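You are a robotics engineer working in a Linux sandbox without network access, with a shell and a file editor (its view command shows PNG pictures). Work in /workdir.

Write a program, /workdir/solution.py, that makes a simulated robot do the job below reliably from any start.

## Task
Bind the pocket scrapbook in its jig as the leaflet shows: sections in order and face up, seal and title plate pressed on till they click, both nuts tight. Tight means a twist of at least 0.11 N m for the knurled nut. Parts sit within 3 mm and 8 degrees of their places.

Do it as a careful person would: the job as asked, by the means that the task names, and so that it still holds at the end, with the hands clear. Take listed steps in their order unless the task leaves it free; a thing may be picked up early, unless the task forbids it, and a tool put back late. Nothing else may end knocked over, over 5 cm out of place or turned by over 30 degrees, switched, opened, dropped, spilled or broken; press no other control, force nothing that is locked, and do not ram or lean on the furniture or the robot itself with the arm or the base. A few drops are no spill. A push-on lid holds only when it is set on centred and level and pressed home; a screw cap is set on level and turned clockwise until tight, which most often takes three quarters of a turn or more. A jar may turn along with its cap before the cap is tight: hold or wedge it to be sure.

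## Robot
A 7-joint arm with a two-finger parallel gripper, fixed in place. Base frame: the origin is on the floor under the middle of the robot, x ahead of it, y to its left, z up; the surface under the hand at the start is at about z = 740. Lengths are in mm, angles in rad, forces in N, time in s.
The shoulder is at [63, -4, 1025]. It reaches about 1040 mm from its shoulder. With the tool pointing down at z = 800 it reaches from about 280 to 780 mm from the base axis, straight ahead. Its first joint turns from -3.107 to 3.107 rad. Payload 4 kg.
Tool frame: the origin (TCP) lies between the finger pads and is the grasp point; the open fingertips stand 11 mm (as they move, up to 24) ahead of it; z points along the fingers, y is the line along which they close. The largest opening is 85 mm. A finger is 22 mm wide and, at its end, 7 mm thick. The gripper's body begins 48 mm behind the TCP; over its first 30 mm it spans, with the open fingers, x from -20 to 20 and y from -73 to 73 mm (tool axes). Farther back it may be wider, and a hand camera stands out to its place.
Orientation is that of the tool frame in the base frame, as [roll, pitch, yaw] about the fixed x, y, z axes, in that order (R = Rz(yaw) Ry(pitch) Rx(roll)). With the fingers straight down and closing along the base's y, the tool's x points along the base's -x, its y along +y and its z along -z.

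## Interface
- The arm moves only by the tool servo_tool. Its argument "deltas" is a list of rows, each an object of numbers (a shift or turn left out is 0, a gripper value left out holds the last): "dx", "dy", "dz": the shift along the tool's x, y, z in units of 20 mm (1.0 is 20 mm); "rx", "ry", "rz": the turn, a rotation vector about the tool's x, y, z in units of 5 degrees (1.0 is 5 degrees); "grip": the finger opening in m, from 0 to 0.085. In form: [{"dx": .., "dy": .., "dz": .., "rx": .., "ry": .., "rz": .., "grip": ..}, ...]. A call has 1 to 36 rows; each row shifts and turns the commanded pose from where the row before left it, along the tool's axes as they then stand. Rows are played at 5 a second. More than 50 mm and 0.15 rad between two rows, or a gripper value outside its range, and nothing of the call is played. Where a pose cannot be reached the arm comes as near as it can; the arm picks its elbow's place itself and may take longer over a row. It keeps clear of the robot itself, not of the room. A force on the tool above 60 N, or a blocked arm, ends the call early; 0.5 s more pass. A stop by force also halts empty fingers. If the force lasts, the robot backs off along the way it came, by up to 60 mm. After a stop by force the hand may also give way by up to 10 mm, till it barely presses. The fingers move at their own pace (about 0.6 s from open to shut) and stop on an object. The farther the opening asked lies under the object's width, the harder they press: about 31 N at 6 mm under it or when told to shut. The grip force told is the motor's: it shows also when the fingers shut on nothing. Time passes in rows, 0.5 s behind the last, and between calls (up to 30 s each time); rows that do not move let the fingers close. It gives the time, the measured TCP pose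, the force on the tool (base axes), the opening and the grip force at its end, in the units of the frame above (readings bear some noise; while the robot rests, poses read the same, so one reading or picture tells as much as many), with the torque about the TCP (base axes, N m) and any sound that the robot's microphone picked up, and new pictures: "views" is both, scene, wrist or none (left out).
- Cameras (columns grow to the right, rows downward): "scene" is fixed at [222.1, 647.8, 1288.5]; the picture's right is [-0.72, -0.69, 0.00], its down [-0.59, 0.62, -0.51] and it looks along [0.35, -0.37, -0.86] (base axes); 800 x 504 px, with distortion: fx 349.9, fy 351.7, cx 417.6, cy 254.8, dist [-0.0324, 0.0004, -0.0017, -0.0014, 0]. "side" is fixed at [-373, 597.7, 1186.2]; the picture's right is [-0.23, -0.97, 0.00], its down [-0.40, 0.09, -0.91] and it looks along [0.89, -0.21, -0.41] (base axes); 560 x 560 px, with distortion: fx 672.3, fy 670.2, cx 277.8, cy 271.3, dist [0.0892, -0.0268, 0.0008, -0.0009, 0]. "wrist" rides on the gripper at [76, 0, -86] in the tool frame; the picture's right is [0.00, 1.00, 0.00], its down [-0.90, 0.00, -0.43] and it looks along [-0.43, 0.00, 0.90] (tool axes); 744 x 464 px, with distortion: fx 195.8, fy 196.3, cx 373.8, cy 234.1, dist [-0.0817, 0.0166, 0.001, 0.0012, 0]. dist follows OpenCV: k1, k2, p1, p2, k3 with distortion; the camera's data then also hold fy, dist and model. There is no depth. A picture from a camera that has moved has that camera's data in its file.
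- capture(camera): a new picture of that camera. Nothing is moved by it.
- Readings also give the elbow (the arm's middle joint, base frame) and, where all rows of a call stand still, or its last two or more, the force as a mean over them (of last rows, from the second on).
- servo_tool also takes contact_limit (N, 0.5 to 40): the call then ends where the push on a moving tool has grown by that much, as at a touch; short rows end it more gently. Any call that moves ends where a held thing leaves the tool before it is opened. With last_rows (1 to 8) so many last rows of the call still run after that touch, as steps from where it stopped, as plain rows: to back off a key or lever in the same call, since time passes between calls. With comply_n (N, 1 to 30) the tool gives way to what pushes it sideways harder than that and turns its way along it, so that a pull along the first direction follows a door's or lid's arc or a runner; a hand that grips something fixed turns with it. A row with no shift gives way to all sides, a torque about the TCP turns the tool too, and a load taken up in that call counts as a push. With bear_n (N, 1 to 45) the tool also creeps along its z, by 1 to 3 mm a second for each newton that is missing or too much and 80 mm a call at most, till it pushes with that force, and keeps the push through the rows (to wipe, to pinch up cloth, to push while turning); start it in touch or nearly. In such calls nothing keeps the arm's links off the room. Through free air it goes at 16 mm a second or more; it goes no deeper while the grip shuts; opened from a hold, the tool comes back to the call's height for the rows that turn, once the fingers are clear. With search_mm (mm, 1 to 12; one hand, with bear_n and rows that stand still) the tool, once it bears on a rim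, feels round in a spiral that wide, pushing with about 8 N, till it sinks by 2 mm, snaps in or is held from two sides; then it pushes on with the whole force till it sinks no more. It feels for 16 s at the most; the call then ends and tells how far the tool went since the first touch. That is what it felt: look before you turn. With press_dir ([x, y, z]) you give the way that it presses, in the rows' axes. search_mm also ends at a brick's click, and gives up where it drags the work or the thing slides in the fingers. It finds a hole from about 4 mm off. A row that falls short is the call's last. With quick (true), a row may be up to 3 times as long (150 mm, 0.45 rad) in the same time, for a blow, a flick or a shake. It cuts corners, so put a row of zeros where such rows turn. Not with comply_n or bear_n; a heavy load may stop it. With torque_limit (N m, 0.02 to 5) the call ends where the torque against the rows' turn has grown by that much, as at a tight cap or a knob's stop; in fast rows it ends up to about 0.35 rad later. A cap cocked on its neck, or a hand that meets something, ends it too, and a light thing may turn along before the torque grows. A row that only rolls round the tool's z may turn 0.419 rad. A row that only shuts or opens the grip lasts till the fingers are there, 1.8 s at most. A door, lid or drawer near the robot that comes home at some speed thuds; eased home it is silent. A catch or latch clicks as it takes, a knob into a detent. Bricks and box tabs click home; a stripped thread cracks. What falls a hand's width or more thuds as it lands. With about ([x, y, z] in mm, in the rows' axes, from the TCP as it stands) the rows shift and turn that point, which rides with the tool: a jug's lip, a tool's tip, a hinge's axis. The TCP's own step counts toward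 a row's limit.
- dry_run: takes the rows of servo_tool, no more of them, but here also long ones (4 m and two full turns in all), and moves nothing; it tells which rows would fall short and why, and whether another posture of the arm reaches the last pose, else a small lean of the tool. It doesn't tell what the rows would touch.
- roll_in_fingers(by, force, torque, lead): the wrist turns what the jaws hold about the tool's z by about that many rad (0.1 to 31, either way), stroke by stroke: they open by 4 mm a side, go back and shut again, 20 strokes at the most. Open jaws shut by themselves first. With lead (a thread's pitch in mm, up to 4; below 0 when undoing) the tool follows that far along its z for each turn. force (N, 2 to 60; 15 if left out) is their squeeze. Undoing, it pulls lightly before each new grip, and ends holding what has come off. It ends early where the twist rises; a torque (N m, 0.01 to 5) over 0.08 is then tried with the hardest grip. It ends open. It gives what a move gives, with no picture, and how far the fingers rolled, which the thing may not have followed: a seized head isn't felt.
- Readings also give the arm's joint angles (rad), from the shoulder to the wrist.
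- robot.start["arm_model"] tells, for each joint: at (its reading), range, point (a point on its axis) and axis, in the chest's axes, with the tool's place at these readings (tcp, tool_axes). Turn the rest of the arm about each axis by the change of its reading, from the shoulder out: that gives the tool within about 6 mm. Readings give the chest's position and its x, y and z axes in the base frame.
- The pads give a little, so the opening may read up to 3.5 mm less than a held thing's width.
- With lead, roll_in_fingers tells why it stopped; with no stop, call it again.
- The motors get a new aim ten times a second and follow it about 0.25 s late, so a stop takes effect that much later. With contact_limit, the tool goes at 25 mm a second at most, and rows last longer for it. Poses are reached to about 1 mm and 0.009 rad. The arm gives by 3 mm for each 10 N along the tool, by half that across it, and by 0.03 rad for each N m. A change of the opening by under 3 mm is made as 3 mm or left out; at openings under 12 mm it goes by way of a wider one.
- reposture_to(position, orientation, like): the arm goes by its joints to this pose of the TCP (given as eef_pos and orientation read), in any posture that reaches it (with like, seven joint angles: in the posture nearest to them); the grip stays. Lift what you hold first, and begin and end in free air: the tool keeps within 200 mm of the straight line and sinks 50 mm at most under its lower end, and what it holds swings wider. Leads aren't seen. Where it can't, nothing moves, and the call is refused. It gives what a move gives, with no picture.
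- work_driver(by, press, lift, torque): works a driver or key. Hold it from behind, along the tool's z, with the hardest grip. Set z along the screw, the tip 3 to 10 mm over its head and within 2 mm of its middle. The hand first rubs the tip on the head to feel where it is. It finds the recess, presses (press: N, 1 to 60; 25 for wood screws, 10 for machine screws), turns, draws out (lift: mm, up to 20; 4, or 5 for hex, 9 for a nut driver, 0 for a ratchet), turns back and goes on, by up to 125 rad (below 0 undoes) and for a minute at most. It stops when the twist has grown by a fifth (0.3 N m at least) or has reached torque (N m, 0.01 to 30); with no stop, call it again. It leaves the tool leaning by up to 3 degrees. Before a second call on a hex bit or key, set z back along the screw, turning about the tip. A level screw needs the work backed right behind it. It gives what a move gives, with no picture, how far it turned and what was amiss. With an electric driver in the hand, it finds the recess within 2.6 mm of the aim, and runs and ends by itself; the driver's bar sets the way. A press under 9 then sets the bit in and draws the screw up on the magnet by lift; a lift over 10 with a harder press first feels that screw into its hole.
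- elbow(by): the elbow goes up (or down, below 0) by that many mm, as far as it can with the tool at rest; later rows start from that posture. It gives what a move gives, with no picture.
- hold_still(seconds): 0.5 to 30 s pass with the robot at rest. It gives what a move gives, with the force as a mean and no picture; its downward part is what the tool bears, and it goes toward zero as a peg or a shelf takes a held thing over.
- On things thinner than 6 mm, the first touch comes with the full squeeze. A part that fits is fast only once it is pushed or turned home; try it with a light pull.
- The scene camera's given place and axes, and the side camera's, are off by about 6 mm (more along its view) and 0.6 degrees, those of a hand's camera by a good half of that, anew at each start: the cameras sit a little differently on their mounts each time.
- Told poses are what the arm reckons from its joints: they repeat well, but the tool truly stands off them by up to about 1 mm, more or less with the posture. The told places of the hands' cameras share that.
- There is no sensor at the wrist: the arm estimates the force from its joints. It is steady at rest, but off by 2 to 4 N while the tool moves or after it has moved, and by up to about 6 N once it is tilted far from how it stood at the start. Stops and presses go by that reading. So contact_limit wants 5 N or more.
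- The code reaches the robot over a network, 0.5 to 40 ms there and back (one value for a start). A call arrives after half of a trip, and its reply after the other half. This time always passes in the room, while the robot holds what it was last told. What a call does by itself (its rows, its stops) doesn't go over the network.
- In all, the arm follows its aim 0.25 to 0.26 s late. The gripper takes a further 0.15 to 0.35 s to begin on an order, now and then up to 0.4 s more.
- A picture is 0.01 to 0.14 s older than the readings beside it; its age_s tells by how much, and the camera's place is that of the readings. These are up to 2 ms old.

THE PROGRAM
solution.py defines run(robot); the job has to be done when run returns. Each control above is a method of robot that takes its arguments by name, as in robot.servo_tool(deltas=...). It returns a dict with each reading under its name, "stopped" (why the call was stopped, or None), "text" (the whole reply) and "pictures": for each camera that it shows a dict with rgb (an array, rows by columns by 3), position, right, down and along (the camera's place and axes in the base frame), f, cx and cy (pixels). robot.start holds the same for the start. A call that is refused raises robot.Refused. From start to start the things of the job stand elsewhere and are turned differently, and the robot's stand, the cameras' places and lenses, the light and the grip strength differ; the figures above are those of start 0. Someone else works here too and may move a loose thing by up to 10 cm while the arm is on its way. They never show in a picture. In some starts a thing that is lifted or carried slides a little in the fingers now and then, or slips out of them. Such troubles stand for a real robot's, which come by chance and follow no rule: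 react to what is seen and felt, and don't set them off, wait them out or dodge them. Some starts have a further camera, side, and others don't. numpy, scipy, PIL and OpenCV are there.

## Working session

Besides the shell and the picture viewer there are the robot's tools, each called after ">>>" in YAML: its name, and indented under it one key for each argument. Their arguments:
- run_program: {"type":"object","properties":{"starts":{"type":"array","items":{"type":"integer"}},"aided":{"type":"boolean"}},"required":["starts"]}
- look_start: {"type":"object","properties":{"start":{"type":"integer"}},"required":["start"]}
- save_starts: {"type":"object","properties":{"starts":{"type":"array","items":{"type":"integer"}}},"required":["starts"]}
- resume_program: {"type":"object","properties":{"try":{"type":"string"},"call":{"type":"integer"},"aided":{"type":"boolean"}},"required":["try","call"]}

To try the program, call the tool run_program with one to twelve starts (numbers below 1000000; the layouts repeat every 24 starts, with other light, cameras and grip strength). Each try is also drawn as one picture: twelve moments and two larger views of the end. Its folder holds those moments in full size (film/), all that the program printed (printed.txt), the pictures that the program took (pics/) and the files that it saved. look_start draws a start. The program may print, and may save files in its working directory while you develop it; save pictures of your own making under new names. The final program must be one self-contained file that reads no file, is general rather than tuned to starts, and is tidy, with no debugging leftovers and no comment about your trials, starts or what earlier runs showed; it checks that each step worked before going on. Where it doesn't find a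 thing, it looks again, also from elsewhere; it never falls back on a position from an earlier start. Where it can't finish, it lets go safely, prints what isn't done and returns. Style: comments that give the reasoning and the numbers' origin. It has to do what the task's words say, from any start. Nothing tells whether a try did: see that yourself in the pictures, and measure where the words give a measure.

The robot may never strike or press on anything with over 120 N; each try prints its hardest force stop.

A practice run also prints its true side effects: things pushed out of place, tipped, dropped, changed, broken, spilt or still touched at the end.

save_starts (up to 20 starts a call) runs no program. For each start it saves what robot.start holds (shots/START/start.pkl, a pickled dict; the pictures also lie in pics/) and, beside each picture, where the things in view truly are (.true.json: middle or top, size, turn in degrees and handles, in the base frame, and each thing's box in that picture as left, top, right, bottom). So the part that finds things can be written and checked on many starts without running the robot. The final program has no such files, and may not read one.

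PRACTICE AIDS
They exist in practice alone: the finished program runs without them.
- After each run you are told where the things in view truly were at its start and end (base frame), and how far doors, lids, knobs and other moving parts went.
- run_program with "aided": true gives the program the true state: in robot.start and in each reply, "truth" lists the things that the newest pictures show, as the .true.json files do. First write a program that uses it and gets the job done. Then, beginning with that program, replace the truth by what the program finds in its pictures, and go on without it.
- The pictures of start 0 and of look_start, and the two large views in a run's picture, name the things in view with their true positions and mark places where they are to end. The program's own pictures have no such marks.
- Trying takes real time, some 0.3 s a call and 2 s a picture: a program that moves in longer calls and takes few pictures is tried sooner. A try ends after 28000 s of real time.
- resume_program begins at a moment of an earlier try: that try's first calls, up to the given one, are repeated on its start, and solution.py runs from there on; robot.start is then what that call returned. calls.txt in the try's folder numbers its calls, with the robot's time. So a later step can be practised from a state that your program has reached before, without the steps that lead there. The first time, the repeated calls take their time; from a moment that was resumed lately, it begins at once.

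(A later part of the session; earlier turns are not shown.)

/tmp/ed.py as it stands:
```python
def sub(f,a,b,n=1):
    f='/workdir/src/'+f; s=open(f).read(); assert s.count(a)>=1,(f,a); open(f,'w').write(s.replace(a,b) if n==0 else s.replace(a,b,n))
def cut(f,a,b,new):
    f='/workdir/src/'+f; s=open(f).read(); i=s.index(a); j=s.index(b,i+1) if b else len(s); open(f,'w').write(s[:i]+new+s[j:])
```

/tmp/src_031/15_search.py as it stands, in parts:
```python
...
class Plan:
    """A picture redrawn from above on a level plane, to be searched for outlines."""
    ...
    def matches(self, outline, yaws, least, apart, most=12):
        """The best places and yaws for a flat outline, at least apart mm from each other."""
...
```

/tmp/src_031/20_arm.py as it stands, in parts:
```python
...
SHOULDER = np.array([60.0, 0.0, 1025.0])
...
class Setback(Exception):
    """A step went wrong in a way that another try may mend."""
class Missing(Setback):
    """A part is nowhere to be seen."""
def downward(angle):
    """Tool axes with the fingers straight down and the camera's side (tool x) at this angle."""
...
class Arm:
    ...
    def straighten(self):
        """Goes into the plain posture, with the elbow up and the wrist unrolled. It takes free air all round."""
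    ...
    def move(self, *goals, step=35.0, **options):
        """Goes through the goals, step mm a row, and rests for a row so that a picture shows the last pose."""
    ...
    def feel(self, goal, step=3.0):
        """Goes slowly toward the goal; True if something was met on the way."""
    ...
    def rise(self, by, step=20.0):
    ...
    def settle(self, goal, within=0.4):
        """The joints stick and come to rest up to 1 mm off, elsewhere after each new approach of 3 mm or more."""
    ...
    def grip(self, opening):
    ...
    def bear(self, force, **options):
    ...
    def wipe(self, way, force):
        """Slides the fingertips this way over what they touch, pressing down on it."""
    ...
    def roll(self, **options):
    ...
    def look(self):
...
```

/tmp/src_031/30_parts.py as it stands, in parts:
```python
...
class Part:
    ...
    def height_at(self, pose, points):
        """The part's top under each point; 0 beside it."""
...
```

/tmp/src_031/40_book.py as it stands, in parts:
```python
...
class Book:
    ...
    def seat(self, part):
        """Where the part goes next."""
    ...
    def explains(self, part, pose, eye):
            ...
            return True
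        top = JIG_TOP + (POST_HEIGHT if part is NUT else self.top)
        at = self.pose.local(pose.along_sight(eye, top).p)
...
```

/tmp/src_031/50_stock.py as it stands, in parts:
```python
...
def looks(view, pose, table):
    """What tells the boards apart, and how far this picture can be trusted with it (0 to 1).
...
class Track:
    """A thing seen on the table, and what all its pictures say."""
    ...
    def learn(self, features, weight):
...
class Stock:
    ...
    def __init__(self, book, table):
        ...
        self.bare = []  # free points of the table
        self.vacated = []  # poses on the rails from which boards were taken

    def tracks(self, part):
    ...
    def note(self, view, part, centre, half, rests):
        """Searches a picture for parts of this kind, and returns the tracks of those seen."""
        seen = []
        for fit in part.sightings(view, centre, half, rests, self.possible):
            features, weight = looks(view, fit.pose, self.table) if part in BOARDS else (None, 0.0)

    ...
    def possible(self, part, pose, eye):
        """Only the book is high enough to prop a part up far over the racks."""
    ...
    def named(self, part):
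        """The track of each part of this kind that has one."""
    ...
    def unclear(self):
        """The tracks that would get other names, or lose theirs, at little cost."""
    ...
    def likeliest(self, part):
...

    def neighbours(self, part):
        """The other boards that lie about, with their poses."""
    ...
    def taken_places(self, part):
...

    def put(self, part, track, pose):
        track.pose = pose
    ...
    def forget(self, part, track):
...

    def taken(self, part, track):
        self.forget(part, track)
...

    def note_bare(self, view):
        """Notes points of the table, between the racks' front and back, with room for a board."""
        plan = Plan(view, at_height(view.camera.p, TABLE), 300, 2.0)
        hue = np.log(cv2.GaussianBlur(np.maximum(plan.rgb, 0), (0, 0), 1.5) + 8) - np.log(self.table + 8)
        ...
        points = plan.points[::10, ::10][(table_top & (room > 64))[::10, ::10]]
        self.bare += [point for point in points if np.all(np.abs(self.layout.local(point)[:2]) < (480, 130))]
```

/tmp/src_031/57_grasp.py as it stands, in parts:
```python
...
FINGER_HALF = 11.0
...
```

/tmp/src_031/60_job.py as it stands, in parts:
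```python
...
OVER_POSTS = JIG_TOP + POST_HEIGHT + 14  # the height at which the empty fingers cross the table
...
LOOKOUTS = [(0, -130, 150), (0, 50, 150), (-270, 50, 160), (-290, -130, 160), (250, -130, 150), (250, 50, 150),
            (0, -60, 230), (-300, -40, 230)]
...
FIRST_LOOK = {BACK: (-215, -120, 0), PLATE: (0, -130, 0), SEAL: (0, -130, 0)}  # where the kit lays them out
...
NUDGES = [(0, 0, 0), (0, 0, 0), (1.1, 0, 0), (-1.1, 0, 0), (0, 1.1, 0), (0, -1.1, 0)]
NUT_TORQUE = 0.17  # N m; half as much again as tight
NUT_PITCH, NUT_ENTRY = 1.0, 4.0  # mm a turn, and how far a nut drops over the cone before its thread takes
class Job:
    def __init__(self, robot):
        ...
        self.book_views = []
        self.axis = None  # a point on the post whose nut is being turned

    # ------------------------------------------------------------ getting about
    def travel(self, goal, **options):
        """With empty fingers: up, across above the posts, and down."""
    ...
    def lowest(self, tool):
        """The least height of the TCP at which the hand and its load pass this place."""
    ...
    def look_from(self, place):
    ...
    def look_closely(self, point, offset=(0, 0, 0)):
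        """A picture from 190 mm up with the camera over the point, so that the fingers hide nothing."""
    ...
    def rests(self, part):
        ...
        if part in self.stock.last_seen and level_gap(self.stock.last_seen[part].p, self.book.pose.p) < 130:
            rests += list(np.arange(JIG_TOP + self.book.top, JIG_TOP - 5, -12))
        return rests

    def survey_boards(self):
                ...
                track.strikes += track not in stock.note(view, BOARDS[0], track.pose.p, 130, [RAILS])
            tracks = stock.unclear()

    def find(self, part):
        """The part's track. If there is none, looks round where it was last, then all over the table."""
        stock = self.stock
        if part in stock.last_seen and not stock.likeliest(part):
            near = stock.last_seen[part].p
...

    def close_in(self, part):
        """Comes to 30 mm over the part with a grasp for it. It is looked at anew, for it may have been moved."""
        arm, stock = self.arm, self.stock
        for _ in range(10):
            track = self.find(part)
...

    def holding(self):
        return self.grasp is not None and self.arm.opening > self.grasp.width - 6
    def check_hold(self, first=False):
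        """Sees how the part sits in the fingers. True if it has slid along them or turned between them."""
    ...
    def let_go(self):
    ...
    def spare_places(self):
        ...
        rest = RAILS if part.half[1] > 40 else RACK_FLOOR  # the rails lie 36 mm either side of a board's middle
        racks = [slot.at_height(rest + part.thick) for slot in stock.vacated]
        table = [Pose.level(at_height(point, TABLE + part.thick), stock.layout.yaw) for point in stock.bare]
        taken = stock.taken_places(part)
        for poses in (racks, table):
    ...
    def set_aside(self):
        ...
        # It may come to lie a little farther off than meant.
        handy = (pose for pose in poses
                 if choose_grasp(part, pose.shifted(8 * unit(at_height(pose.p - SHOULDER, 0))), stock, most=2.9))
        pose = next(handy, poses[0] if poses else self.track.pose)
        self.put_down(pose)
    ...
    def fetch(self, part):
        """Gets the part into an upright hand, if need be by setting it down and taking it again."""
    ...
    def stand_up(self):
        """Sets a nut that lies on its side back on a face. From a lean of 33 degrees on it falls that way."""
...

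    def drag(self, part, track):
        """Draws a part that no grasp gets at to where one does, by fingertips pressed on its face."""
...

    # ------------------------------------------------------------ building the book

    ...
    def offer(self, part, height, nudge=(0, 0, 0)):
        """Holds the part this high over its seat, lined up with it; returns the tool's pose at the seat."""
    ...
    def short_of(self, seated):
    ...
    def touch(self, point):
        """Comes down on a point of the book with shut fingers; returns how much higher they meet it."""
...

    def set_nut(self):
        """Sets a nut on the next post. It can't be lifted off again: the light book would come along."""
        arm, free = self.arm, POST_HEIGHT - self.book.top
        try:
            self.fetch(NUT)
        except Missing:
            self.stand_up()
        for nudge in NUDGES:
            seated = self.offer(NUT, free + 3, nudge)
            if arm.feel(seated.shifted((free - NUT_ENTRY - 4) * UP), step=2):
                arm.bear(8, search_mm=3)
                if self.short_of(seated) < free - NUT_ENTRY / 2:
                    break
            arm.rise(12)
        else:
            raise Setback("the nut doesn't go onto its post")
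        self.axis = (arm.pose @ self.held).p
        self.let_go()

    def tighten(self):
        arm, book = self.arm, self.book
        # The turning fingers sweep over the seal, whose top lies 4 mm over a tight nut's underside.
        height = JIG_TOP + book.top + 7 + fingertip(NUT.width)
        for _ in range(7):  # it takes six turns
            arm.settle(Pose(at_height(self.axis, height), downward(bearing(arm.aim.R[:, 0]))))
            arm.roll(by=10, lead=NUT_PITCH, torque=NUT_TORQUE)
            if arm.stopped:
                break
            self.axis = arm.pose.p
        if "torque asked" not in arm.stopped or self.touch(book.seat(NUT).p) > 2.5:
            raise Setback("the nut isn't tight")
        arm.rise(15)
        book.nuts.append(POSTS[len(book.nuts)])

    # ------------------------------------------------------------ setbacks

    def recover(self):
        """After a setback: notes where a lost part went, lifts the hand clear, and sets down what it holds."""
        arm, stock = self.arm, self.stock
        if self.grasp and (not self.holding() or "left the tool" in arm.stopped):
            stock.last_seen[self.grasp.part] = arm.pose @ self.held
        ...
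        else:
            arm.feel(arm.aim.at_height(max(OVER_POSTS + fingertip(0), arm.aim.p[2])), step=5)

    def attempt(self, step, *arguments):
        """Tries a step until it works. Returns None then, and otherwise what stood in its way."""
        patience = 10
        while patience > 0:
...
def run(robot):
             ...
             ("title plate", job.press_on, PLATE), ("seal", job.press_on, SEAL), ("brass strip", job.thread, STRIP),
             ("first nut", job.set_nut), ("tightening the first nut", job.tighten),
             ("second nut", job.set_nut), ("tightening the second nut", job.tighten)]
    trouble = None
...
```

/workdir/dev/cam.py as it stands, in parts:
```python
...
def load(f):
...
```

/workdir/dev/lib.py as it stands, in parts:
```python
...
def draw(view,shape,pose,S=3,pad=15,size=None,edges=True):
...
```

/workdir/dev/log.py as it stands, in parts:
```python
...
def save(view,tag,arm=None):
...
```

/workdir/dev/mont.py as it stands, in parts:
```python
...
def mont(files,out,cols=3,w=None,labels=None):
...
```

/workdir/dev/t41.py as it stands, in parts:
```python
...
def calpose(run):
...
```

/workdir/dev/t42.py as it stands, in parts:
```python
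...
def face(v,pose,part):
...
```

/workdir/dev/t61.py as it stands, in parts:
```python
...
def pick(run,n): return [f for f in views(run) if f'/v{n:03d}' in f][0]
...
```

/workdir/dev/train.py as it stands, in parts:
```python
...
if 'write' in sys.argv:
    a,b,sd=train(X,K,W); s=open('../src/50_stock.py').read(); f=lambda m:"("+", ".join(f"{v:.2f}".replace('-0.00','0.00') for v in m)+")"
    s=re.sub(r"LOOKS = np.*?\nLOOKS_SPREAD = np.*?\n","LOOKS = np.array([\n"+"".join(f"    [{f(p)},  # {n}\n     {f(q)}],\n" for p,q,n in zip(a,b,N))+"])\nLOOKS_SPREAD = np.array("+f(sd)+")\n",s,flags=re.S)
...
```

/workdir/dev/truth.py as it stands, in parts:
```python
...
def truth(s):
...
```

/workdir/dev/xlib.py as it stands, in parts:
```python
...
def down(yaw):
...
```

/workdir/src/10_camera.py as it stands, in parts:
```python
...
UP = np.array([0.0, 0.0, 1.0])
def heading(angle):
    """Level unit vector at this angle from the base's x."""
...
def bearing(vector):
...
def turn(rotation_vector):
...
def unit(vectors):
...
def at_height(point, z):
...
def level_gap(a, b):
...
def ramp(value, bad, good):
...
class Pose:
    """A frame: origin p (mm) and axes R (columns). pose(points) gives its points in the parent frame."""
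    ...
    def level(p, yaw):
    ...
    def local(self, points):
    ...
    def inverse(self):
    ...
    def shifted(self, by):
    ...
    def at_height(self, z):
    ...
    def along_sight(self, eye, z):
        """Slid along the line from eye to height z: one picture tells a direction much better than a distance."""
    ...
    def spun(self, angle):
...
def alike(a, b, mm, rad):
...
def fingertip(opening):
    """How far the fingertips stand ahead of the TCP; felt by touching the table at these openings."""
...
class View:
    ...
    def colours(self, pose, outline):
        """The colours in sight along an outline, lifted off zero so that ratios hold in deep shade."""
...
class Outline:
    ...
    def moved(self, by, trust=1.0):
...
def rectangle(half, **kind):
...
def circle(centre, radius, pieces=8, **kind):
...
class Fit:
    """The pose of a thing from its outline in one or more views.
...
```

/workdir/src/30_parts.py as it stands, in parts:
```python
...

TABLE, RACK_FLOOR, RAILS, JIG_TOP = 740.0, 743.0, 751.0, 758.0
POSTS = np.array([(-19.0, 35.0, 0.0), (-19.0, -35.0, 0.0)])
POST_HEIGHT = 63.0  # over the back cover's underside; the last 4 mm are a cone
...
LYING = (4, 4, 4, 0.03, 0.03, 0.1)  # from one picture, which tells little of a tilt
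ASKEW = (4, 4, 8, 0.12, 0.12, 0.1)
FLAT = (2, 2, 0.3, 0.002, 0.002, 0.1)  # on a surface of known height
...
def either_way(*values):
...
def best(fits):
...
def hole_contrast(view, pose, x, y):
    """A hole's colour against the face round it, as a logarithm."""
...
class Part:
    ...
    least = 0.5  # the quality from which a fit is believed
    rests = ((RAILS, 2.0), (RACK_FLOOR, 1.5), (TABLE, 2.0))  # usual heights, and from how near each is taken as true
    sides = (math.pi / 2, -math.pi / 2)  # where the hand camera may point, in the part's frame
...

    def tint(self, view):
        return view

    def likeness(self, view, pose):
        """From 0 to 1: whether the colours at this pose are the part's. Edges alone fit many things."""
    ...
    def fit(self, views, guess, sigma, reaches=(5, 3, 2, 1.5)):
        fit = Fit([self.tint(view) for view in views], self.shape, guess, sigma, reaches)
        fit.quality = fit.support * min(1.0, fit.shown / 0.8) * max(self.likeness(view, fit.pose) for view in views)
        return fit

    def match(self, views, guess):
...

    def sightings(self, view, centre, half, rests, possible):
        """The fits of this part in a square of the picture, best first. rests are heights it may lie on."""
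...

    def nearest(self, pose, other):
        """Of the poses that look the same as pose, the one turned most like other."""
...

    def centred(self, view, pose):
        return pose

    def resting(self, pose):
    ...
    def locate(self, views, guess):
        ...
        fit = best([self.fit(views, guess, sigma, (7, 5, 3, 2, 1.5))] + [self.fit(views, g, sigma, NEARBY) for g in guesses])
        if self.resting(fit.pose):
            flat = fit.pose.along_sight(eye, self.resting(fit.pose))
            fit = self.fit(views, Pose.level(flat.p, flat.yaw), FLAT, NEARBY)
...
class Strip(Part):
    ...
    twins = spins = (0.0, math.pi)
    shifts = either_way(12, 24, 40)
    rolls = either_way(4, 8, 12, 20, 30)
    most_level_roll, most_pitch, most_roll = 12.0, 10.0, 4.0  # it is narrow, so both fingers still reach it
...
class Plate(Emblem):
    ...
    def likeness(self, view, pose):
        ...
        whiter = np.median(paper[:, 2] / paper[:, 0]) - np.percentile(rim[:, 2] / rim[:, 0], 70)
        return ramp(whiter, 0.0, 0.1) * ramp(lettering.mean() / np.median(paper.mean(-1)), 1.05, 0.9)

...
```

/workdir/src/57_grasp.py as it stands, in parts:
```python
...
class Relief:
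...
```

```bash
cd /workdir; python - <<'E'
import sys; sys.path.insert(0,'/tmp')
from ed import *
f='30_parts.py'
cut(f,'    def sightings(self','    def nearest(self','''    def hinged(self, pose):
        """Poses that keep one edge where pose has it, and swing the opposite one up or down."""
        for axis, angles in ((0, self.tipping_rolls), (1, (0.15, 0.3, 0.45))):
            for way, angle in itertools.product((-1, 1), either_way(*angles)[1:]):
                hinge = Pose(way * self.half[axis] * heading(axis * math.pi / 2))
                yield pose @ hinge @ Pose(0 * UP, turn(angle * heading((1 - axis) * math.pi / 2))) @ hinge.inverse()

    def aslant(self, views, pose):
        """The best fit of a part that leans on something, from a level pose that has caught some of its edges."""
        return best(self.fit(views, guess.spun(flip), ASKEW) for guess in self.hinged(pose) for flip in self.flips)

    def distinct(self, fits, eye):
        """The best fit in each direction from the eye, best first."""
        kept = []
        for fit in sorted(fits, key=lambda fit: -fit.quality):
            if all(level_gap(fit.pose.along_sight(eye, k.pose.p[2]).p, k.pose.p) > min(self.half) for k in kept):
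                kept.append(fit)
        return kept

    def sightings(self, view, centre, half, rests, known, fallen):
        """Fits of this part in a square of the picture. rests are heights it may lie on, known are earlier poses."""
        fits = [self.fit([view], pose, FLAT if self.small else LYING) for pose in known]
        for fit in fits:  # glare or shade may hide the colours by which it was known before
            fit.quality = max(fit.quality, fit.edges_alone)
        for rest in rests:
            plan = Plan(self.tint(view), at_height(centre, rest + self.thick), half, self.step)
            guesses = plan.matches(self.flat, self.yaws, 0.3, min(self.half))
            fits += [self.match([view], guess) for guess in guesses]
        if fallen and not self.small:
            doubtful = [fit for fit in self.distinct(fits, view.camera.p) if fit.quality < 0.75]
            nearest = sorted(doubtful, key=lambda fit: level_gap(fit.pose.p, centre) / 300 - fit.quality)
            fits += [self.aslant([view], fit.pose) for fit in nearest[:4]]
        return [fit for fit in fits if fit.quality > self.least]

''')
sub(f,'''        fit.quality = fit.support * min(1.0, fit.shown / 0.8) * max(self.likeness(view, fit.pose) for view in views)
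''','''        outlined = fit.support * min(1.0, fit.shown / 0.8)
        fit.quality = outlined * max(self.likeness(view, fit.pose) for view in views)
        fit.edges_alone = outlined - 0.2
''')
sub(f,'''    rests = ((RAILS, 2.0), (RACK_FLOOR, 1.5), (TABLE, 2.0))  # usual''','''    tipping_rolls = (0.2, 0.4, 0.6, 0.9)  # rad; a fit finds its way from half the step between them
    rests = ((RAILS, 2.0), (RACK_FLOOR, 1.5), (TABLE, 2.0))  # usual''')
sub(f,'''    shifts = either_way(12, 24, 40)
''','''    tipping_rolls = ()
    shifts = either_way(12, 24, 40)
''')
sub(f,'''        if self.resting(fit.pose):
            flat =''','''        if fit.quality < 0.6:
            fit = best([fit, self.aslant(views, guess)])
        if self.resting(fit.pose):
            flat =''')

f='40_book.py'
cut(f,'        top = JIG_TOP + (POST_HEIGHT if part is NUT',None,'''        top = JIG_TOP + self.top
        if part in (NUT, TIPPED_NUT):
            sight = [self.pose.local(pose.along_sight(eye, z).p) for z in np.linspace(top, JIG_TOP + POST_HEIGHT, 4)]
            return any(level_gap(point, post) < 9 for point in sight for post in POSTS)
        return part in BOARDS and level_gap(pose.along_sight(eye, top).p, self.pose.p) < 8 and pose.p[2] < top + 2.5
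''')

f='50_stock.py'
sub(f,'''        self.vacated = []  # poses on the rails from which boards were taken
''','''        self.slots = []  # poses on the racks' rails at which boards were seen
        self.tray = []  # the top of the emblems' tray, once that is seen
''')
sub(f,'''        seen = []
        for fit in part.sightings(view, centre, half, rests, self.possible):
''','''        seen, eye = [], view.camera.p
        known = [track.pose for track in self.tracks(part) if level_gap(track.pose.p, centre) < 10]
        fits = part.sightings(view, centre, half, rests, known, part in self.last_seen)
        for fit in part.distinct([fit for fit in fits if self.possible(part, fit.pose, eye)], eye):
''')
cut(f,'    def neighbours(self','    def put(self','''    def lying(self):
        """All parts that are known to lie about, with their tracks."""
        return [*self.named(BOARDS[0]).items(), *((part, t) for part, tracks in self.others.items() for t in tracks)]

    def blocks(self, without):
        """The tops of the racks, the tray and all parts but one track, as poses and half sizes."""
        floors = [(slot.at_height(RACK_FLOOR), (44, 60)) for slot in self.slots]
        rails = [((slot @ Pose((0, y, 0))).at_height(RAILS), (44, 3)) for slot in self.slots for y in (-36, 36)]
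        return floors + rails + self.tray + [(t.pose, part.half) for part, t in self.lying() if t is not without]

''')
cut(f,'    def taken(self','    def note_bare','''    def note_rest(self, part, pose):
        """A part that lies as it was laid out tells where its rails or its tray are."""
        if part in self.last_seen or pose.tilt > 0.02 or abs(pose.p[2] - part.thick - RAILS) > 1.5:
            return
        if part is PLATE:  # the seal lies beside it, the same way up
            self.others[SEAL] = [Track(pose @ Pose((-64, 0, SEAL.thick - PLATE.thick)))]
            self.tray = [((pose @ Pose((-32, 0, 0))).at_height(TRAY), (50, 23))]
        elif part in BOARDS + [BACK] and all(level_gap(slot.p, pose.p) > 40 for slot in self.slots):
            self.slots.append(Pose.level(pose.p, pose.yaw))

''')
sub(f,"at_height(view.camera.p, TABLE), 300, 2.0)","at_height(view.camera.p, TABLE), 480, 2.0)")
sub(f,"< (480, 130))]","< (560, 130))]")
sub('30_parts.py',"TABLE, RACK_FLOOR, RAILS, JIG_TOP = 740.0, 743.0, 751.0, 758.0","TABLE, RACK_FLOOR, TRAY, RAILS, JIG_TOP = 740.0, 743.0, 746.0, 751.0, 758.0")

f='60_job.py'
sub(f,'''            rests += list(np.arange(JIG_TOP + self.book.top, JIG_TOP - 5, -12))
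''','''            rests += list(np.arange(JIG_TOP + self.book.top, JIG_TOP - 5, -12))
            rests += [JIG_TOP + (self.book.top + POST_HEIGHT) / 2] * (not part.small)  # propped on the posts
''')
sub(f,'''            tracks = stock.unclear()
''','''            tracks = stock.unclear()
        view = self.look_from(LOOKOUTS[0])
        stock.note(view, PLATE, stock.layout(FIRST_LOOK[PLATE]), 100, [RAILS])
        for part, track in [*stock.named(BOARDS[0]).items(), *stock.named(PLATE).items()]:
            stock.note_rest(part, track.pose)
''')
cut(f,'    def close_in(self','    def holding(self','''    def plan(self, part, track):
        """A grasp for the part; None if there is none, or if three have failed where it lies."""
        relief = Relief(self.stock, track.pose.p, track)
        return choose_grasp(part, track.pose, self.stock, relief, self.failed) if len(self.failed) < 3 else None

    def close_in(self, part):
        """Comes to 30 mm over the part with a grasp for it. It is looked at anew, for it may have been moved."""
        arm, stock = self.arm, self.stock
        for _ in range(10):
            track = self.find(part)
            planned, grasp = track.pose, self.plan(part, track)
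            if grasp:
                self.travel(grasp.way_in(planned)[0], grip=grasp.opening)
            views = [arm.look() if grasp else self.look_closely(planned.p)]
            if track not in stock.note(views[0], part, planned.p, 130, [planned.p[2] - part.thick]):
                stock.forget(part, track)
                stock.last_seen.setdefault(part, planned)
                self.failed += [grasp.over(planned)] if grasp else []  # if it is still there, from another side
                continue
            if stock.likeliest(part) is not track or not alike(track.pose, planned, 6, 0.12):
                continue
            if grasp:
                arm.move(grasp.over(track.pose, 30))
            views.append(arm.look() if grasp else self.look_closely(planned.p, (45, 20, -15)))
            fit = part.locate(views, track.pose)
            track.pose = fit.pose
            if part in BOARDS:
                track.learn(*looks(views[1], fit.pose, stock.table))
            track.strikes += max(fit.quality, fit.edges_alone) < part.least
            if max(fit.quality, fit.edges_alone) < part.least or stock.likeliest(part) is not track:
                continue
            final = self.plan(part, track)
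            if not final:
                self.drag(part, track)
                continue
            if not grasp or not alike(final.over(fit.pose), grasp.over(fit.pose), 25, 0.3):
                self.travel(final.way_in(fit.pose)[0], grip=final.opening)
            arm.move(final.over(fit.pose, 30), grip=final.opening)
            return track, final
        raise Missing(f"found no way to take the {part.name}")

    def reach_down(self, track, grasp):
        """Lowers the open fingers round the part. False if they land on something too high for a grip."""
        arm, part = self.arm, grasp.part
        arm.settle(grasp.over(track.pose, grasp.stroke + 8), within=0.8)
        growth = fingertip(grasp.width) - fingertip(grasp.opening)  # the fingers reach farther as they shut
        # Pictures tell heights only to 3 mm, so fingertips that have to end just over something feel for it.
        beyond = 7 if part.small else (growth + 3) * (grasp.cover < 6)
        if isinstance(part, Emblem) and part not in self.stock.handled:
            beyond = 0  # its stand is narrower than itself
        touched = arm.feel(grasp.over(track.pose, -beyond), step=3 if beyond else 5)
        height = track.pose.local(arm.pose.p)[2] - grasp.tool.p[2] + growth  # at which shut fingers would touch
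        if part.small:
            if touched and height + grasp.room > 4.5:
                return False
            track.pose = track.pose.shifted(touched * (height + grasp.room) * UP)
            arm.move(grasp.over(track.pose))
        elif touched:
            if grasp.cover - height - 0.5 < LEAST_COVER:
                return False
            arm.move(grasp.over(track.pose, height + 0.5))
        return True

    def take(self, part):
        arm, stock = self.arm, self.stock
        for _ in range(8):
            track, grasp = self.close_in(part)
            self.failed.append(grasp.over(track.pose))
            if self.reach_down(track, grasp):
                arm.grip(grasp.width - 10)
                if grasp.width - 3.5 < arm.opening < part.width + 2:
                    break
                arm.grip(grasp.opening)
            arm.move(grasp.over(track.pose, 40), step=15)
        else:
            track.strikes += 1
            raise Setback(f"the fingers don't get round the {part.name}")
        self.failed.clear()
        self.grasp, self.track, self.held = grasp, track, arm.pose.inverse() @ track.pose
        self.held.p[1] = grasp.tool.inverse().p[1]  # the jaws centre it
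        self.seen = self.held
        stock.forget(part, track)
        if part not in stock.handled:
            stock.note_rest(part, track.pose)
        stock.handled.add(part)
        self.check_hold(first=True)
        arm.move(arm.aim.at_height(max(self.lowest(arm.aim), arm.aim.p[2] + 10)), step=10)

''')
sub(f,"for slot in stock.vacated]","for slot in stock.slots]")
sub(f,"taken = stock.taken_places(part)","taken = [track.pose.p for _, track in stock.lying()]")
sub(f,'''        handy = (pose for pose in poses
                 if choose_grasp(part, pose.shifted(8 * unit(at_height(pose.p - SHOULDER, 0))), stock, most=2.9))
''','''        farther = [pose.shifted(8 * unit(at_height(pose.p - SHOULDER, 0))) for pose in poses]
        handy = (pose for pose, far in zip(poses, farther) if choose_grasp(part, far, stock, Relief(stock, far.p), most=25))
''')
cut(f,'    def drag(self','    # ------------------------------------------------------------ building','''    def drag_ways(self, part, pose, relief):
        """The poses to which nothing stops the part from sliding, first those where it can be taken."""
        stock, under, others = self.stock, pose(part.underside()), []
        here = stock.layout.local(pose.p)[1]
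        # Along the rails, which is across a board, it stays on them.
        for length, eighth in sorted(itertools.product((25, 50, 75, 100), range(8)), key=lambda w: w[0] + 70 * (w[1] % 4 > 0)):
            way = length * heading(pose.yaw + eighth * math.pi / 4)
            on_table = min(here - 15, -110) < stock.layout.local(pose.p + way)[1] < max(here + 15, 130)
            if on_table and relief.depth(under + np.linspace(0, way, 9)[:, None]) < max(relief.depth(under), 0) + 2:
                after, top = pose.shifted(way), relief.at(under + way).max() + part.thick
                if top < pose.p[2] - 1:  # it comes off what it lay on
                    after = Pose.level(at_height(after.p, top), pose.yaw)
                if choose_grasp(part, after, stock, relief, most=90):
                    yield after
                else:
                    others.append(after)
        yield from others[::-1]

    def drag(self, part, track):
        """Draws a part that no grasp gets at to where one does, by fingertips pressed on its face."""
        arm, stock, pose = self.arm, self.stock, track.pose
        opening, relief = 20 if min(part.half) > 20 else 0, Relief(stock, pose.p, track)
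        self.failed.clear()
        if part.small and self.book.height_at(pose.p):  # the light book would slide along
            return
        for after in self.drag_ways(part, pose, relief):
            way = at_height(after.p - pose.p, 0)
            for share, degrees in itertools.product((0.0, 0.6), range(0, 51, 10)):
                point = pose(share * np.array([*part.half, 0]) * (unit(way) @ pose.R))
                R = downward(bearing(pose.p - SHOULDER)) @ turn((0, math.radians(degrees), 0))
                start = Pose(point - R @ (-FINGER_HALF * (degrees > 0), 0, fingertip(opening)), R)
                tools = [start.shifted(by) for by in (10 * UP, 50 * UP, 10 * UP + way)]
                if (all(map(in_reach, [start] + tools)) and crowding(tools, opening, point, stock) < 20
                        and relief.depth(np.vstack([tool(hand_points(opening)) for tool in tools])) < 0):
                    self.travel(tools[1], grip=opening)
                    if arm.feel(start.shifted(-12 * UP), step=4):
                        arm.wipe(way, 6.0)
                    arm.rise(30)
                    stock.forget(part, track)
                    stock.last_seen[part] = after
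                    return
        track.strikes += 1

''')
cut(f,'    def set_nut(self','    # ------------------------------------------------------------ setbacks','''    def set_nut(self):
        """Sets a nut on the next post. It can't be lifted off again: the light book would come along."""
        arm, free = self.arm, POST_HEIGHT - self.book.top
        try:
            self.fetch(NUT)
        except Missing:
            self.stand_up()
        for nudge in NUDGES:
            seated = self.offer(NUT, free + 3, nudge)
            if arm.feel(seated.shifted((free - NUT_ENTRY - 4) * UP), step=2):
                arm.bear(8, search_mm=3)
                if self.short_of(seated) < free - NUT_ENTRY / 2 or "it sank" in arm.stopped:
                    break
            arm.rise(12)
        else:
            raise Setback("the nut doesn't go onto its post")
        self.stock.last_seen[NUT] = arm.pose @ self.held
        self.let_go()

    def round_post(self, point):
        """The tool's pose for turning a nut. The fingers sweep over the seal, which stands 4 mm over the strip."""
        height = JIG_TOP + self.book.top + 7 + fingertip(NUT.width)
        return Pose(at_height(point, height), downward(bearing(self.arm.aim.R[:, 0])))

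    def nut_is_on(self):
        """Whether the nut that was last seen over the next post is on it. The jaws tell by its width."""
        arm, last, post = self.arm, self.stock.last_seen.get(NUT), self.book.seat(NUT).p
        if self.grasp or last is None or level_gap(last.p, post) > 4:
            return False
        self.travel(self.round_post(post).shifted(25 * UP), grip=30)
        arm.feel(self.round_post(post), step=5)
        arm.grip(NUT.width - 4)
        found = arm.opening > NUT.width - 2.5
        arm.grip(26)
        return found

    def screw_on_nut(self):
        arm, book, stock = self.arm, self.book, self.stock
        if not self.nut_is_on():
            self.set_nut()
        axis = stock.last_seen[NUT].p
        for _ in range(7):  # it takes six turns
            arm.settle(self.round_post(axis))
            arm.roll(by=10, lead=NUT_PITCH, torque=NUT_TORQUE)
            if arm.stopped:
                break
            axis = arm.pose.p
        if "torque asked" not in arm.stopped or self.touch(book.seat(NUT).p) > 2.5:
            raise Setback("the nut isn't tight")
        arm.rise(15)
        book.nuts.append(POSTS[len(book.nuts)])
        for part in (NUT, TIPPED_NUT):
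            stock.last_seen.pop(part, None)

''')
sub(f,'''        self.axis = None  # a point on the post whose nut is being turned
''','')
sub(f,'''             ("first nut", job.set_nut), ("tightening the first nut", job.tighten),
             ("second nut", job.set_nut), ("tightening the second nut", job.tighten)]''','''             ("first nut", job.screw_on_nut), ("second nut", job.screw_on_nut)]''')
sub(f,'''        arm, stock = self.arm, self.stock
        if self.grasp and (not self.holding()''','''        arm, stock, strained = self.arm, self.stock, self.arm.strained
        if self.grasp and (not self.holding()''')
sub(f,'''            arm.feel(arm.aim.at_height(max(OVER_POSTS + fingertip(0), arm.aim.p[2])), step=5)
''','''            arm.feel(arm.aim.at_height(max(OVER_POSTS + fingertip(0), arm.aim.p[2])), step=5)
        if strained:
            arm.move(arm.aim.at_height(SHOULDER[2] - 25))
            arm.straighten()
''')
E
cat dev/t62.py | head -30; cat dev/t23.py | head -30
```

```text
from t61 import *
import re
ims=[]
for run in sorted(os.path.basename(d) for d in glob.glob('/workdir/runs/024_start*')):
    if 'start102' in run: continue
    lay,_=calpose(run); n=0
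    for l in open(f'/workdir/runs/{run}/log.txt'):
        m=re.match(r'\[\d+ c\d+ v(\d+)\] +FORGET (nut|title plate|seal) \((\S+),(\S+),(\S+) y(\S+)',l)
        if not m: continue
        n+=1
        if n>7 or (n>2 and 'start99' in run): break
        part={'nut':NUT,'title plate':PLATE,'seal':SEAL}[m[2]]
        pose=Pose.level(at_height(lay((float(m[3]),float(m[4]),0)),float(m[5])),lay.yaw+math.radians(float(m[6])))
        v=lv(pick(run,int(m[1])-1),None); f=part.match([v],pose)
        s=''
        if part is NUT:
            face, beyond = (np.log(v.colours(f.pose, circle((0, 0, 0), radius, 4))) for radius in (5.3, 10.5))
            s=f'rough {np.abs(face - np.roll(face, 1, 0)).mean():.2f} apart {np.percentile(np.abs(beyond - np.median(face, 0)).max(-1), 30):.2f} hole {hole_contrast(v, f.pose, 0, 0).mean():.2f}'
        print(len(ims),run,m[1],m[2],lay.local(f.pose.p).round(1),f'd {level_gap(f.pose.p,pose.p):.1f} sup {f.support:.2f} q {f.quality:.2f}',s)
        ims.append(draw(v,part.shape,f.pose,pad=8,size=(150,150),edges=False))
mont(ims,'/workdir/view/a.png',8,labels=list(range(len(ims))))
from lib import *
import pickle
from multiprocessing import Pool
cv2.setNumThreads(1)
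M=json.load(open('mounts.json')); NUTS=json.load(open('nuts.json'))
K={'back':(BACK,['back cover'],(1,8,9,10),(751,)),'strip':(STRIP,['brass spine strip'],(1,14,7,9),(751,)),'plate':(PLATE,['title plate'],(1,6,8,15),(751,)),'seal':(SEAL,['bee seal medallion'],(1,6,8,15),(751,)),
 'nut':(NUT,[],(1,6,7,8,9,14,15),(740,)),'board':(BOARDS[0],[b.name.replace(' section','') for b in BOARDS],(1,6,7,8,9,11,12,13),(751,))}
def one(a):
    kind,s=a; part,names,ks,rests=K[kind]; part.least=.35
    T=tr(s); rows=[]
    C={n:(np.array(T[n]['centre']),T[n]['yaw'],T[n]['tilt']) for n in names if n in T}
    if kind=='nut': C={f'nut{i}':(np.array(p),0,0) for i,p in enumerate(NUTS[s])}
    for k in ks:
        v=sv(s,k,np.array(M[str(s)]))
        for f in part.sightings(v,v.camera.p,280,rests):
            c=f.pose([0,0,28.5]) if kind=='back' else f.pose.p
            n=min(C,key=lambda n:level_gap(C[n][0],c)) if C else None; g=level_gap(C[n][0],c) if C else 99
            rows.append(dict(s=s,k=k,n=n if g<(25 if kind=='back' else 8) else None,sup=f.support,shown=f.shown,q=part.quality(f),p=f.pose.p,R=f.pose.R,dyaw=math.degrees(wrap(f.pose.yaw-math.radians(C[n][1]))) if C else 0))
    return rows
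if __name__=='__main__':
    P=Pool(2)
    for kind in K: pickle.dump(sum(P.map(one,[(kind,s) for s in range(24)]),[]),open(f'det_{kind}.pkl','wb'))
```

```bash
cd /workdir/dev; cat > t71.py <<'E'
from t61 import *
import pickle,re
from multiprocessing import Pool
cv2.setNumThreads(1)
M=json.load(open('mounts.json')); NUTS=json.load(open('nuts.json'))
def feats(v,f):
    face, beyond = (np.log(v.colours(f.pose, circle((0, 0, 0), radius, 4))) for radius in (5.3, 10.5))
    return [f.support*min(1,f.shown/.8),hole_contrast(v,f.pose,0,0).mean(),np.abs(face - (np.roll(face, 1, 0) + np.roll(face, -1, 0)) / 2).mean(),np.percentile(np.abs(beyond - np.median(face, 0)).max(-1), 30)]
def one(s):
    rows=[]
    for k in (1,6,7,8,9,14,15):
        v=sv(s,k,np.array(M[str(s)]))
        plan=Plan(v,at_height(v.camera.p,750.5),280,NUT.step)
        for g in plan.matches(NUT.flat,NUT.yaws,0.3,8):
            f=NUT.match([v],g)
            if f.support>.5: rows.append([min(level_gap(p,f.pose.p) for p in NUTS[s])<8]+feats(v,f))
    return rows
if __name__=='__main__':
    R=np.array(sum(Pool(2).map(one,range(24)),[])); np.save('/tmp/nutf.npy',R)
    for t in (1,0):
        r=R[R[:,0]==t]; print(t,len(r)); print(np.percentile(r[:,1:],[2,10,25,50,75,90,98],axis=0).round(3).T*[[1],[1],[10],[1]])
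    for lo,hi in ((.14,.07),(.1,.05),(.08,.04),(.06,.03)):
        q=R[:,1]*np.clip((R[:,2]+.1)/-.3,0,1)*np.clip((R[:,3]-lo)/(hi-lo),0,1)*np.clip(R[:,4]/.15,0,1)
        print(lo,hi,(q[R[:,0]==1]>.5).mean().round(3),(q[R[:,0]==0]>.5).sum())
E
time python t71.py; sed -i 's/np.abs(face - np.roll(face, 1, 0)).mean():.2f/np.abs(face - (np.roll(face, 1, 0)+np.roll(face,-1,0))\/2).mean():.3f/' t62.py; python t62.py
```

```text
1 123
[[ 0.65  0.68  0.76  0.83  0.9   0.93  0.95]
 [-2.55 -2.11 -1.88 -1.69 -1.35 -1.07 -0.81]
 [ 0.03  0.05  0.07  0.09  0.13  0.17  0.23]
 [ 0.29  0.42  0.53  0.75  0.85  1.    1.14]]
0 1119
[[ 0.5   0.51  0.53  0.56  0.61  0.68  0.78]
 [-2.51 -1.99 -1.56 -1.03 -0.58 -0.13  0.02]
 [ 0.03  0.05  0.06  0.1   0.33  0.72  1.33]
 [ 0.    0.01  0.02  0.07  0.17  0.45  0.93]]
0.14 0.07 0.992 170
0.1 0.05 0.992 138
0.08 0.04 0.992 109
0.06 0.03 0.992 83
0 024_start101 145 nut [-155.2  193.2   -7.5] d 1.0 sup 0.86 q 0.86 rough 0.046 apart 0.84 hole -1.81
1 024_start101 149 nut [147.4  29.8  -4.5] d 2.3 sup 0.71 q 0.71 rough 0.048 apart 0.42 hole -1.28
2 024_start101 152 nut [147.3  30.   -7.5] d 2.8 sup 0.87 q 0.87 rough 0.039 apart 0.59 hole -2.10
3 024_start101 153 nut [-155.1  192.9   -7.6] d 0.8 sup 0.71 q 0.71 rough 0.038 apart 0.65 hole -1.98
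4 024_start101 155 nut [-155.5  193.3   -7.5] d 0.4 sup 0.80 q 0.80 rough 0.055 apart 0.92 hole -1.78
5 024_start101 157 nut [-155.5  193.2   -7.5] d 0.3 sup 0.82 q 0.82 rough 0.031 apart 0.71 hole -2.14
6 024_start101 160 nut [147.4  29.8  -7.5] d 2.3 sup 0.88 q 0.88 rough 0.029 apart 0.44 hole -2.35
7 024_start105 172 nut [-5.5  6.2 51.5] d 0.0 sup 0.76 q 0.76 rough 0.017 apart 1.01 hole -1.20
8 024_start105 174 nut [ 6.5  4.1 51.5] d 2.7 sup 0.65 q 0.65 rough 0.038 apart 0.87 hole -1.30
9 024_start105 175 nut [-19.5 -34.   51.5] d 0.7 sup 0.44 q 0.44 rough 0.033 apart 0.79 hole -0.60
10 024_start105 176 nut [ 7.1  3.9 51.4] d 0.3 sup 0.66 q 0.66 rough 0.023 apart 0.58 hole -1.12
11 024_start105 178 nut [14.   5.6 51.5] d 1.5 sup 0.77 q 0.77 rough 0.038 apart 0.77 hole -1.28
12 024_start105 179 nut [-20.4 -33.9  51.5] d 0.8 sup 0.48 q 0.48 rough 0.059 apart 0.83 hole -0.43
13 024_start105 180 nut [14.6  5.6 51.4] d 2.8 sup 0.76 q 0.76 rough 0.041 apart 0.58 hole -1.03
14 024_start96 133 seal [ -43.7 -120.     0. ] d 1.6 sup 0.76 q 0.76 
15 024_start96 150 nut [-148.6  125.2   -7.5] d 1.2 sup 0.78 q 0.78 rough 0.061 apart 1.65 hole -1.47
16 024_start96 154 nut [104.    4.5  -4.5] d 0.5 sup 0.91 q 0.91 rough 0.045 apart 0.33 hole -1.54
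17 024_start96 156 nut [-148.5  124.2   -7.5] d 0.3 sup 0.80 q 0.80 rough 0.042 apart 1.33 hole -1.33
18 024_start96 158 nut [-148.1  125.    -7.5] d 0.3 sup 0.80 q 0.80 rough 0.059 apart 1.41 hole -1.47
19 024_start96 161 nut [103.8   3.9  -7.5] d 2.4 sup 0.77 q 0.77 rough 0.045 apart 0.35 hole -1.51
20 024_start96 162 nut [-148.1  124.1   -7.5] d 0.5 sup 0.77 q 0.77 rough 0.040 apart 1.35 hole -1.30
21 024_start99 143 title plate [  -2.4 -176.1   -2. ] d 2.2 sup 0.35 q 0.00 
22 024_start99 146 title plate [  -2.8 -175.9   -2. ] d 2.1 sup 0.35 q 0.00 
real	0m18.446s
user	0m34.043s
sys	0m1.198s
```

View /workdir/view/a.png

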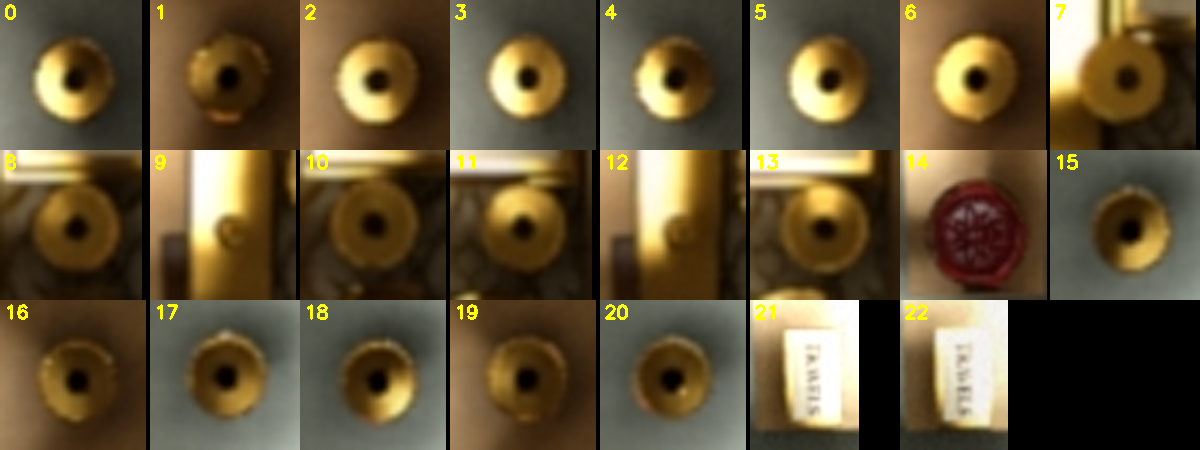

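```bash
cd /workdir/dev; python - <<'E'
import sys; sys.path.insert(0,'/tmp')
from ed import *
f='30_parts.py'
sub(f,'''        fit = Fit([self.tint(view) for view in views], self.shape, guess, sigma, reaches)
''','''        tinted = [self.tint(view) for view in views]
        fit = max((Fit(tinted, shape, guess, sigma, reaches) for shape in self.shapes()), key=lambda fit: fit.support)
''')
sub(f,'''    def tint(self, view):
        return view
''','''    def shapes(self):
        return [self.shape]

    def tint(self, view):
        return view
''')
sub(f,'''    def centred(self, view, pose):
        """Glare''','''    def shapes(self):
        """In full glare the label and the rim burn out into one white patch."""
        return [self.shape, lambda eye: rectangle(self.half, piece=4, trim=1, sign=-1)]

    def centred(self, view, pose):
        """Glare''')
sub(f,'''        return ramp(whiter, 0.0, 0.1) * ramp(lettering''','''        burnt_out = ramp(np.percentile(rim[:, 1], 60), 220, 250)
        return max(ramp(whiter, 0.0, 0.1), burnt_out) * ramp(lettering''')
E
cat > t72.py <<'E'
from t61 import *
import re
run='024_start99'; lay,_=calpose(run)
pose=Pose.level(at_height(lay((-1.5,-174.1,0)),756),lay.yaw+math.radians(-20)); ims=[]
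for n in (141,142,143,144,145,146):
    v=lv(pick(run,n),None)
    for sh in PLATE.shapes():
        f=Fit([v],sh,pose,FLAT); c=PLATE.centred(v,f.pose); print(n,round(f.support,2),round(f.shown,2),(pose.inverse()@f.pose).p,round(math.degrees(f.pose.yaw-pose.yaw),1),(pose.inverse()@c).p,round(PLATE.likeness(v,f.pose),2))
        ims.append(draw(v,sh,f.pose,pad=8,size=(200,200)))
mont(ims,'/workdir/view/a.png',6,labels=list(range(len(ims))))
E
python t72.py; grep -h "title plate" ../runs/024_start99/log.txt | head -0; python -c "
import json;print(json.load(open('../sv/3/truth.json'))['title plate'])"
```

```text
141 0.86 1.0 [ 0.01  0.05 -0.01] 0.3 [-0.29  0.04 -0.01] 1.0
141 0.46 1.0 [ 2.09 -2.25  0.03] 0.7 [-2.96 -2.31  0.03] 0.0
142 0.35 1.0 [-0.12 -2.2  -0.  ] 2.2 [ 3.58 -2.06 -0.  ] 1.0
142 0.67 1.0 [ 0.28 -0.44 -0.06] -0.6 [-0.27 -0.43 -0.06] 1.0
143 0.43 1.0 [-0.15 -1.79  0.  ] 0.3 [ 4.05 -1.76  0.  ] 0.78
143 0.54 1.0 [-2.27 -0.05 -0.03] -2.7 [-0.57 -0.13 -0.03] 1.0
144 0.86 1.0 [-0.06 -0.06 -0.02] 0.5 [ 0.14 -0.06 -0.02] 1.0
144 0.46 1.0 [ 2.19 -2.34  0.04] 1.2 [ 6.89 -2.24  0.04] 0.0
145 0.36 1.0 [-0.57 -2.12 -0.01] 0.7 [ 3.38 -2.07 -0.01] 0.87
145 0.61 1.0 [-0.66 -0.13 -0.09] -0.3 [-0.71 -0.13 -0.09] 0.78
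146 0.41 1.0 [ 0.22 -1.89  0.  ] 0.7 [ 4.17 -1.84  0.  ] 1.0
146 0.52 1.0 [-1.89 -0.07 -0.03] -2.5 [-0.44 -0.13 -0.03] 1.0
{'name': 'title plate', 'centre': [263.0, -367.0, 753.0], 'size': [30.0, 18.0, 5.0], 'yaw': -155.0, 'tilt': 0, 'foot_top_z': [751.0, 756.0]}
```

View /workdir/view/a.png

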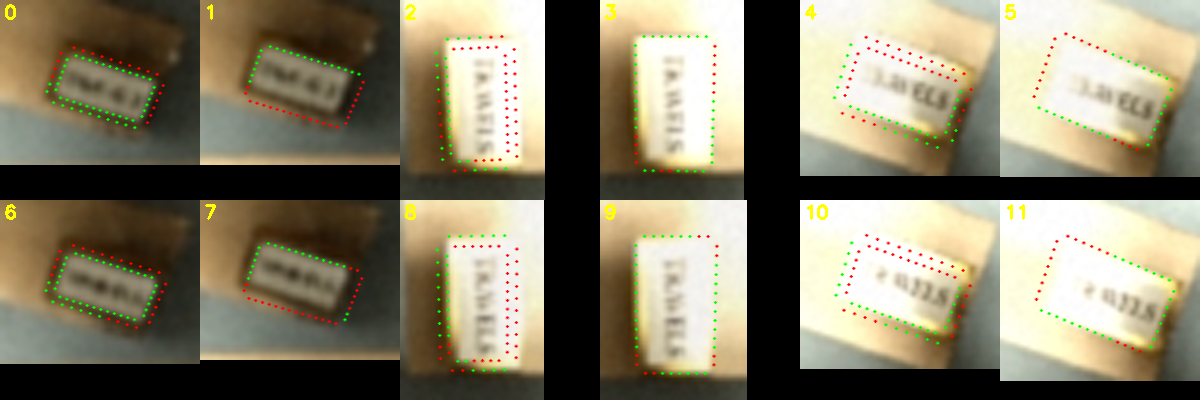

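```bash
cd /workdir/dev; cat > t73.py <<'E'
from t61 import *
import re
def seals():
    out=[]
    for d in sorted(glob.glob('/workdir/runs/02[3-9]_start*')+glob.glob('/workdir/runs/0[3-9]*_start*')):
        if not os.path.exists(d+'/data.jsonl'): continue
        s=int(d.split('start')[1]); t=tr(s%24)['bee seal medallion']
        for l in open(d+'/data.jsonl'):
            r=json.loads(l)
            if r['part']=='seal' and r['kind']=='measure': out.append((d,r,t))
    return out
if __name__=='__main__':
    ims=[];lab=[]
    for d,r,t in seals():
        v=lv(d+'/'+r['view'],None); p=Pose.level(r['p'],math.radians(t['yaw']))
        rgb,seen,_=v.plan(p,(16,16),0.2); print(len(ims),d[-12:],r['view'],round(np.linalg.norm(v.camera.p-p.p)),round(level_gap(v.camera.p,p.p)),round(level_gap(p.p,t['centre'])))
        ims.append(np.ascontiguousarray((rgb[::-1,:,::-1]*min(2.5,230/np.percentile(rgb[40:-40,40:-40],99))).clip(0,255).astype(np.uint8)))
    mont(ims,'/workdir/view/a.png',8,labels=list(range(len(ims))))
E
python t73.py
```

```text
0 s/023_start0 v154_close_in 205 47 21
1 s/023_start0 v155_close_in 172 80 21
2 s/023_start1 v175_close_in 190 40 0
3 s/023_start1 v176_close_in 164 77 0
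4 s/023_start4 v142_close_in 193 42 1
5 s/023_start4 v143_close_in 164 76 1
6 s/023_start7 v169_close_in 190 42 1
7 s/023_start7 v170_close_in 161 79 1
8 024_start101 v129_close_in 179 12 1
9 024_start101 v130_close_in 150 76 1
10 024_start105 v138_close_in 182 10 1
11 024_start105 v139_close_in 152 75 1
12 /024_start96 v134_close_in 196 16 1
13 /024_start96 v135_close_in 166 80 1
```

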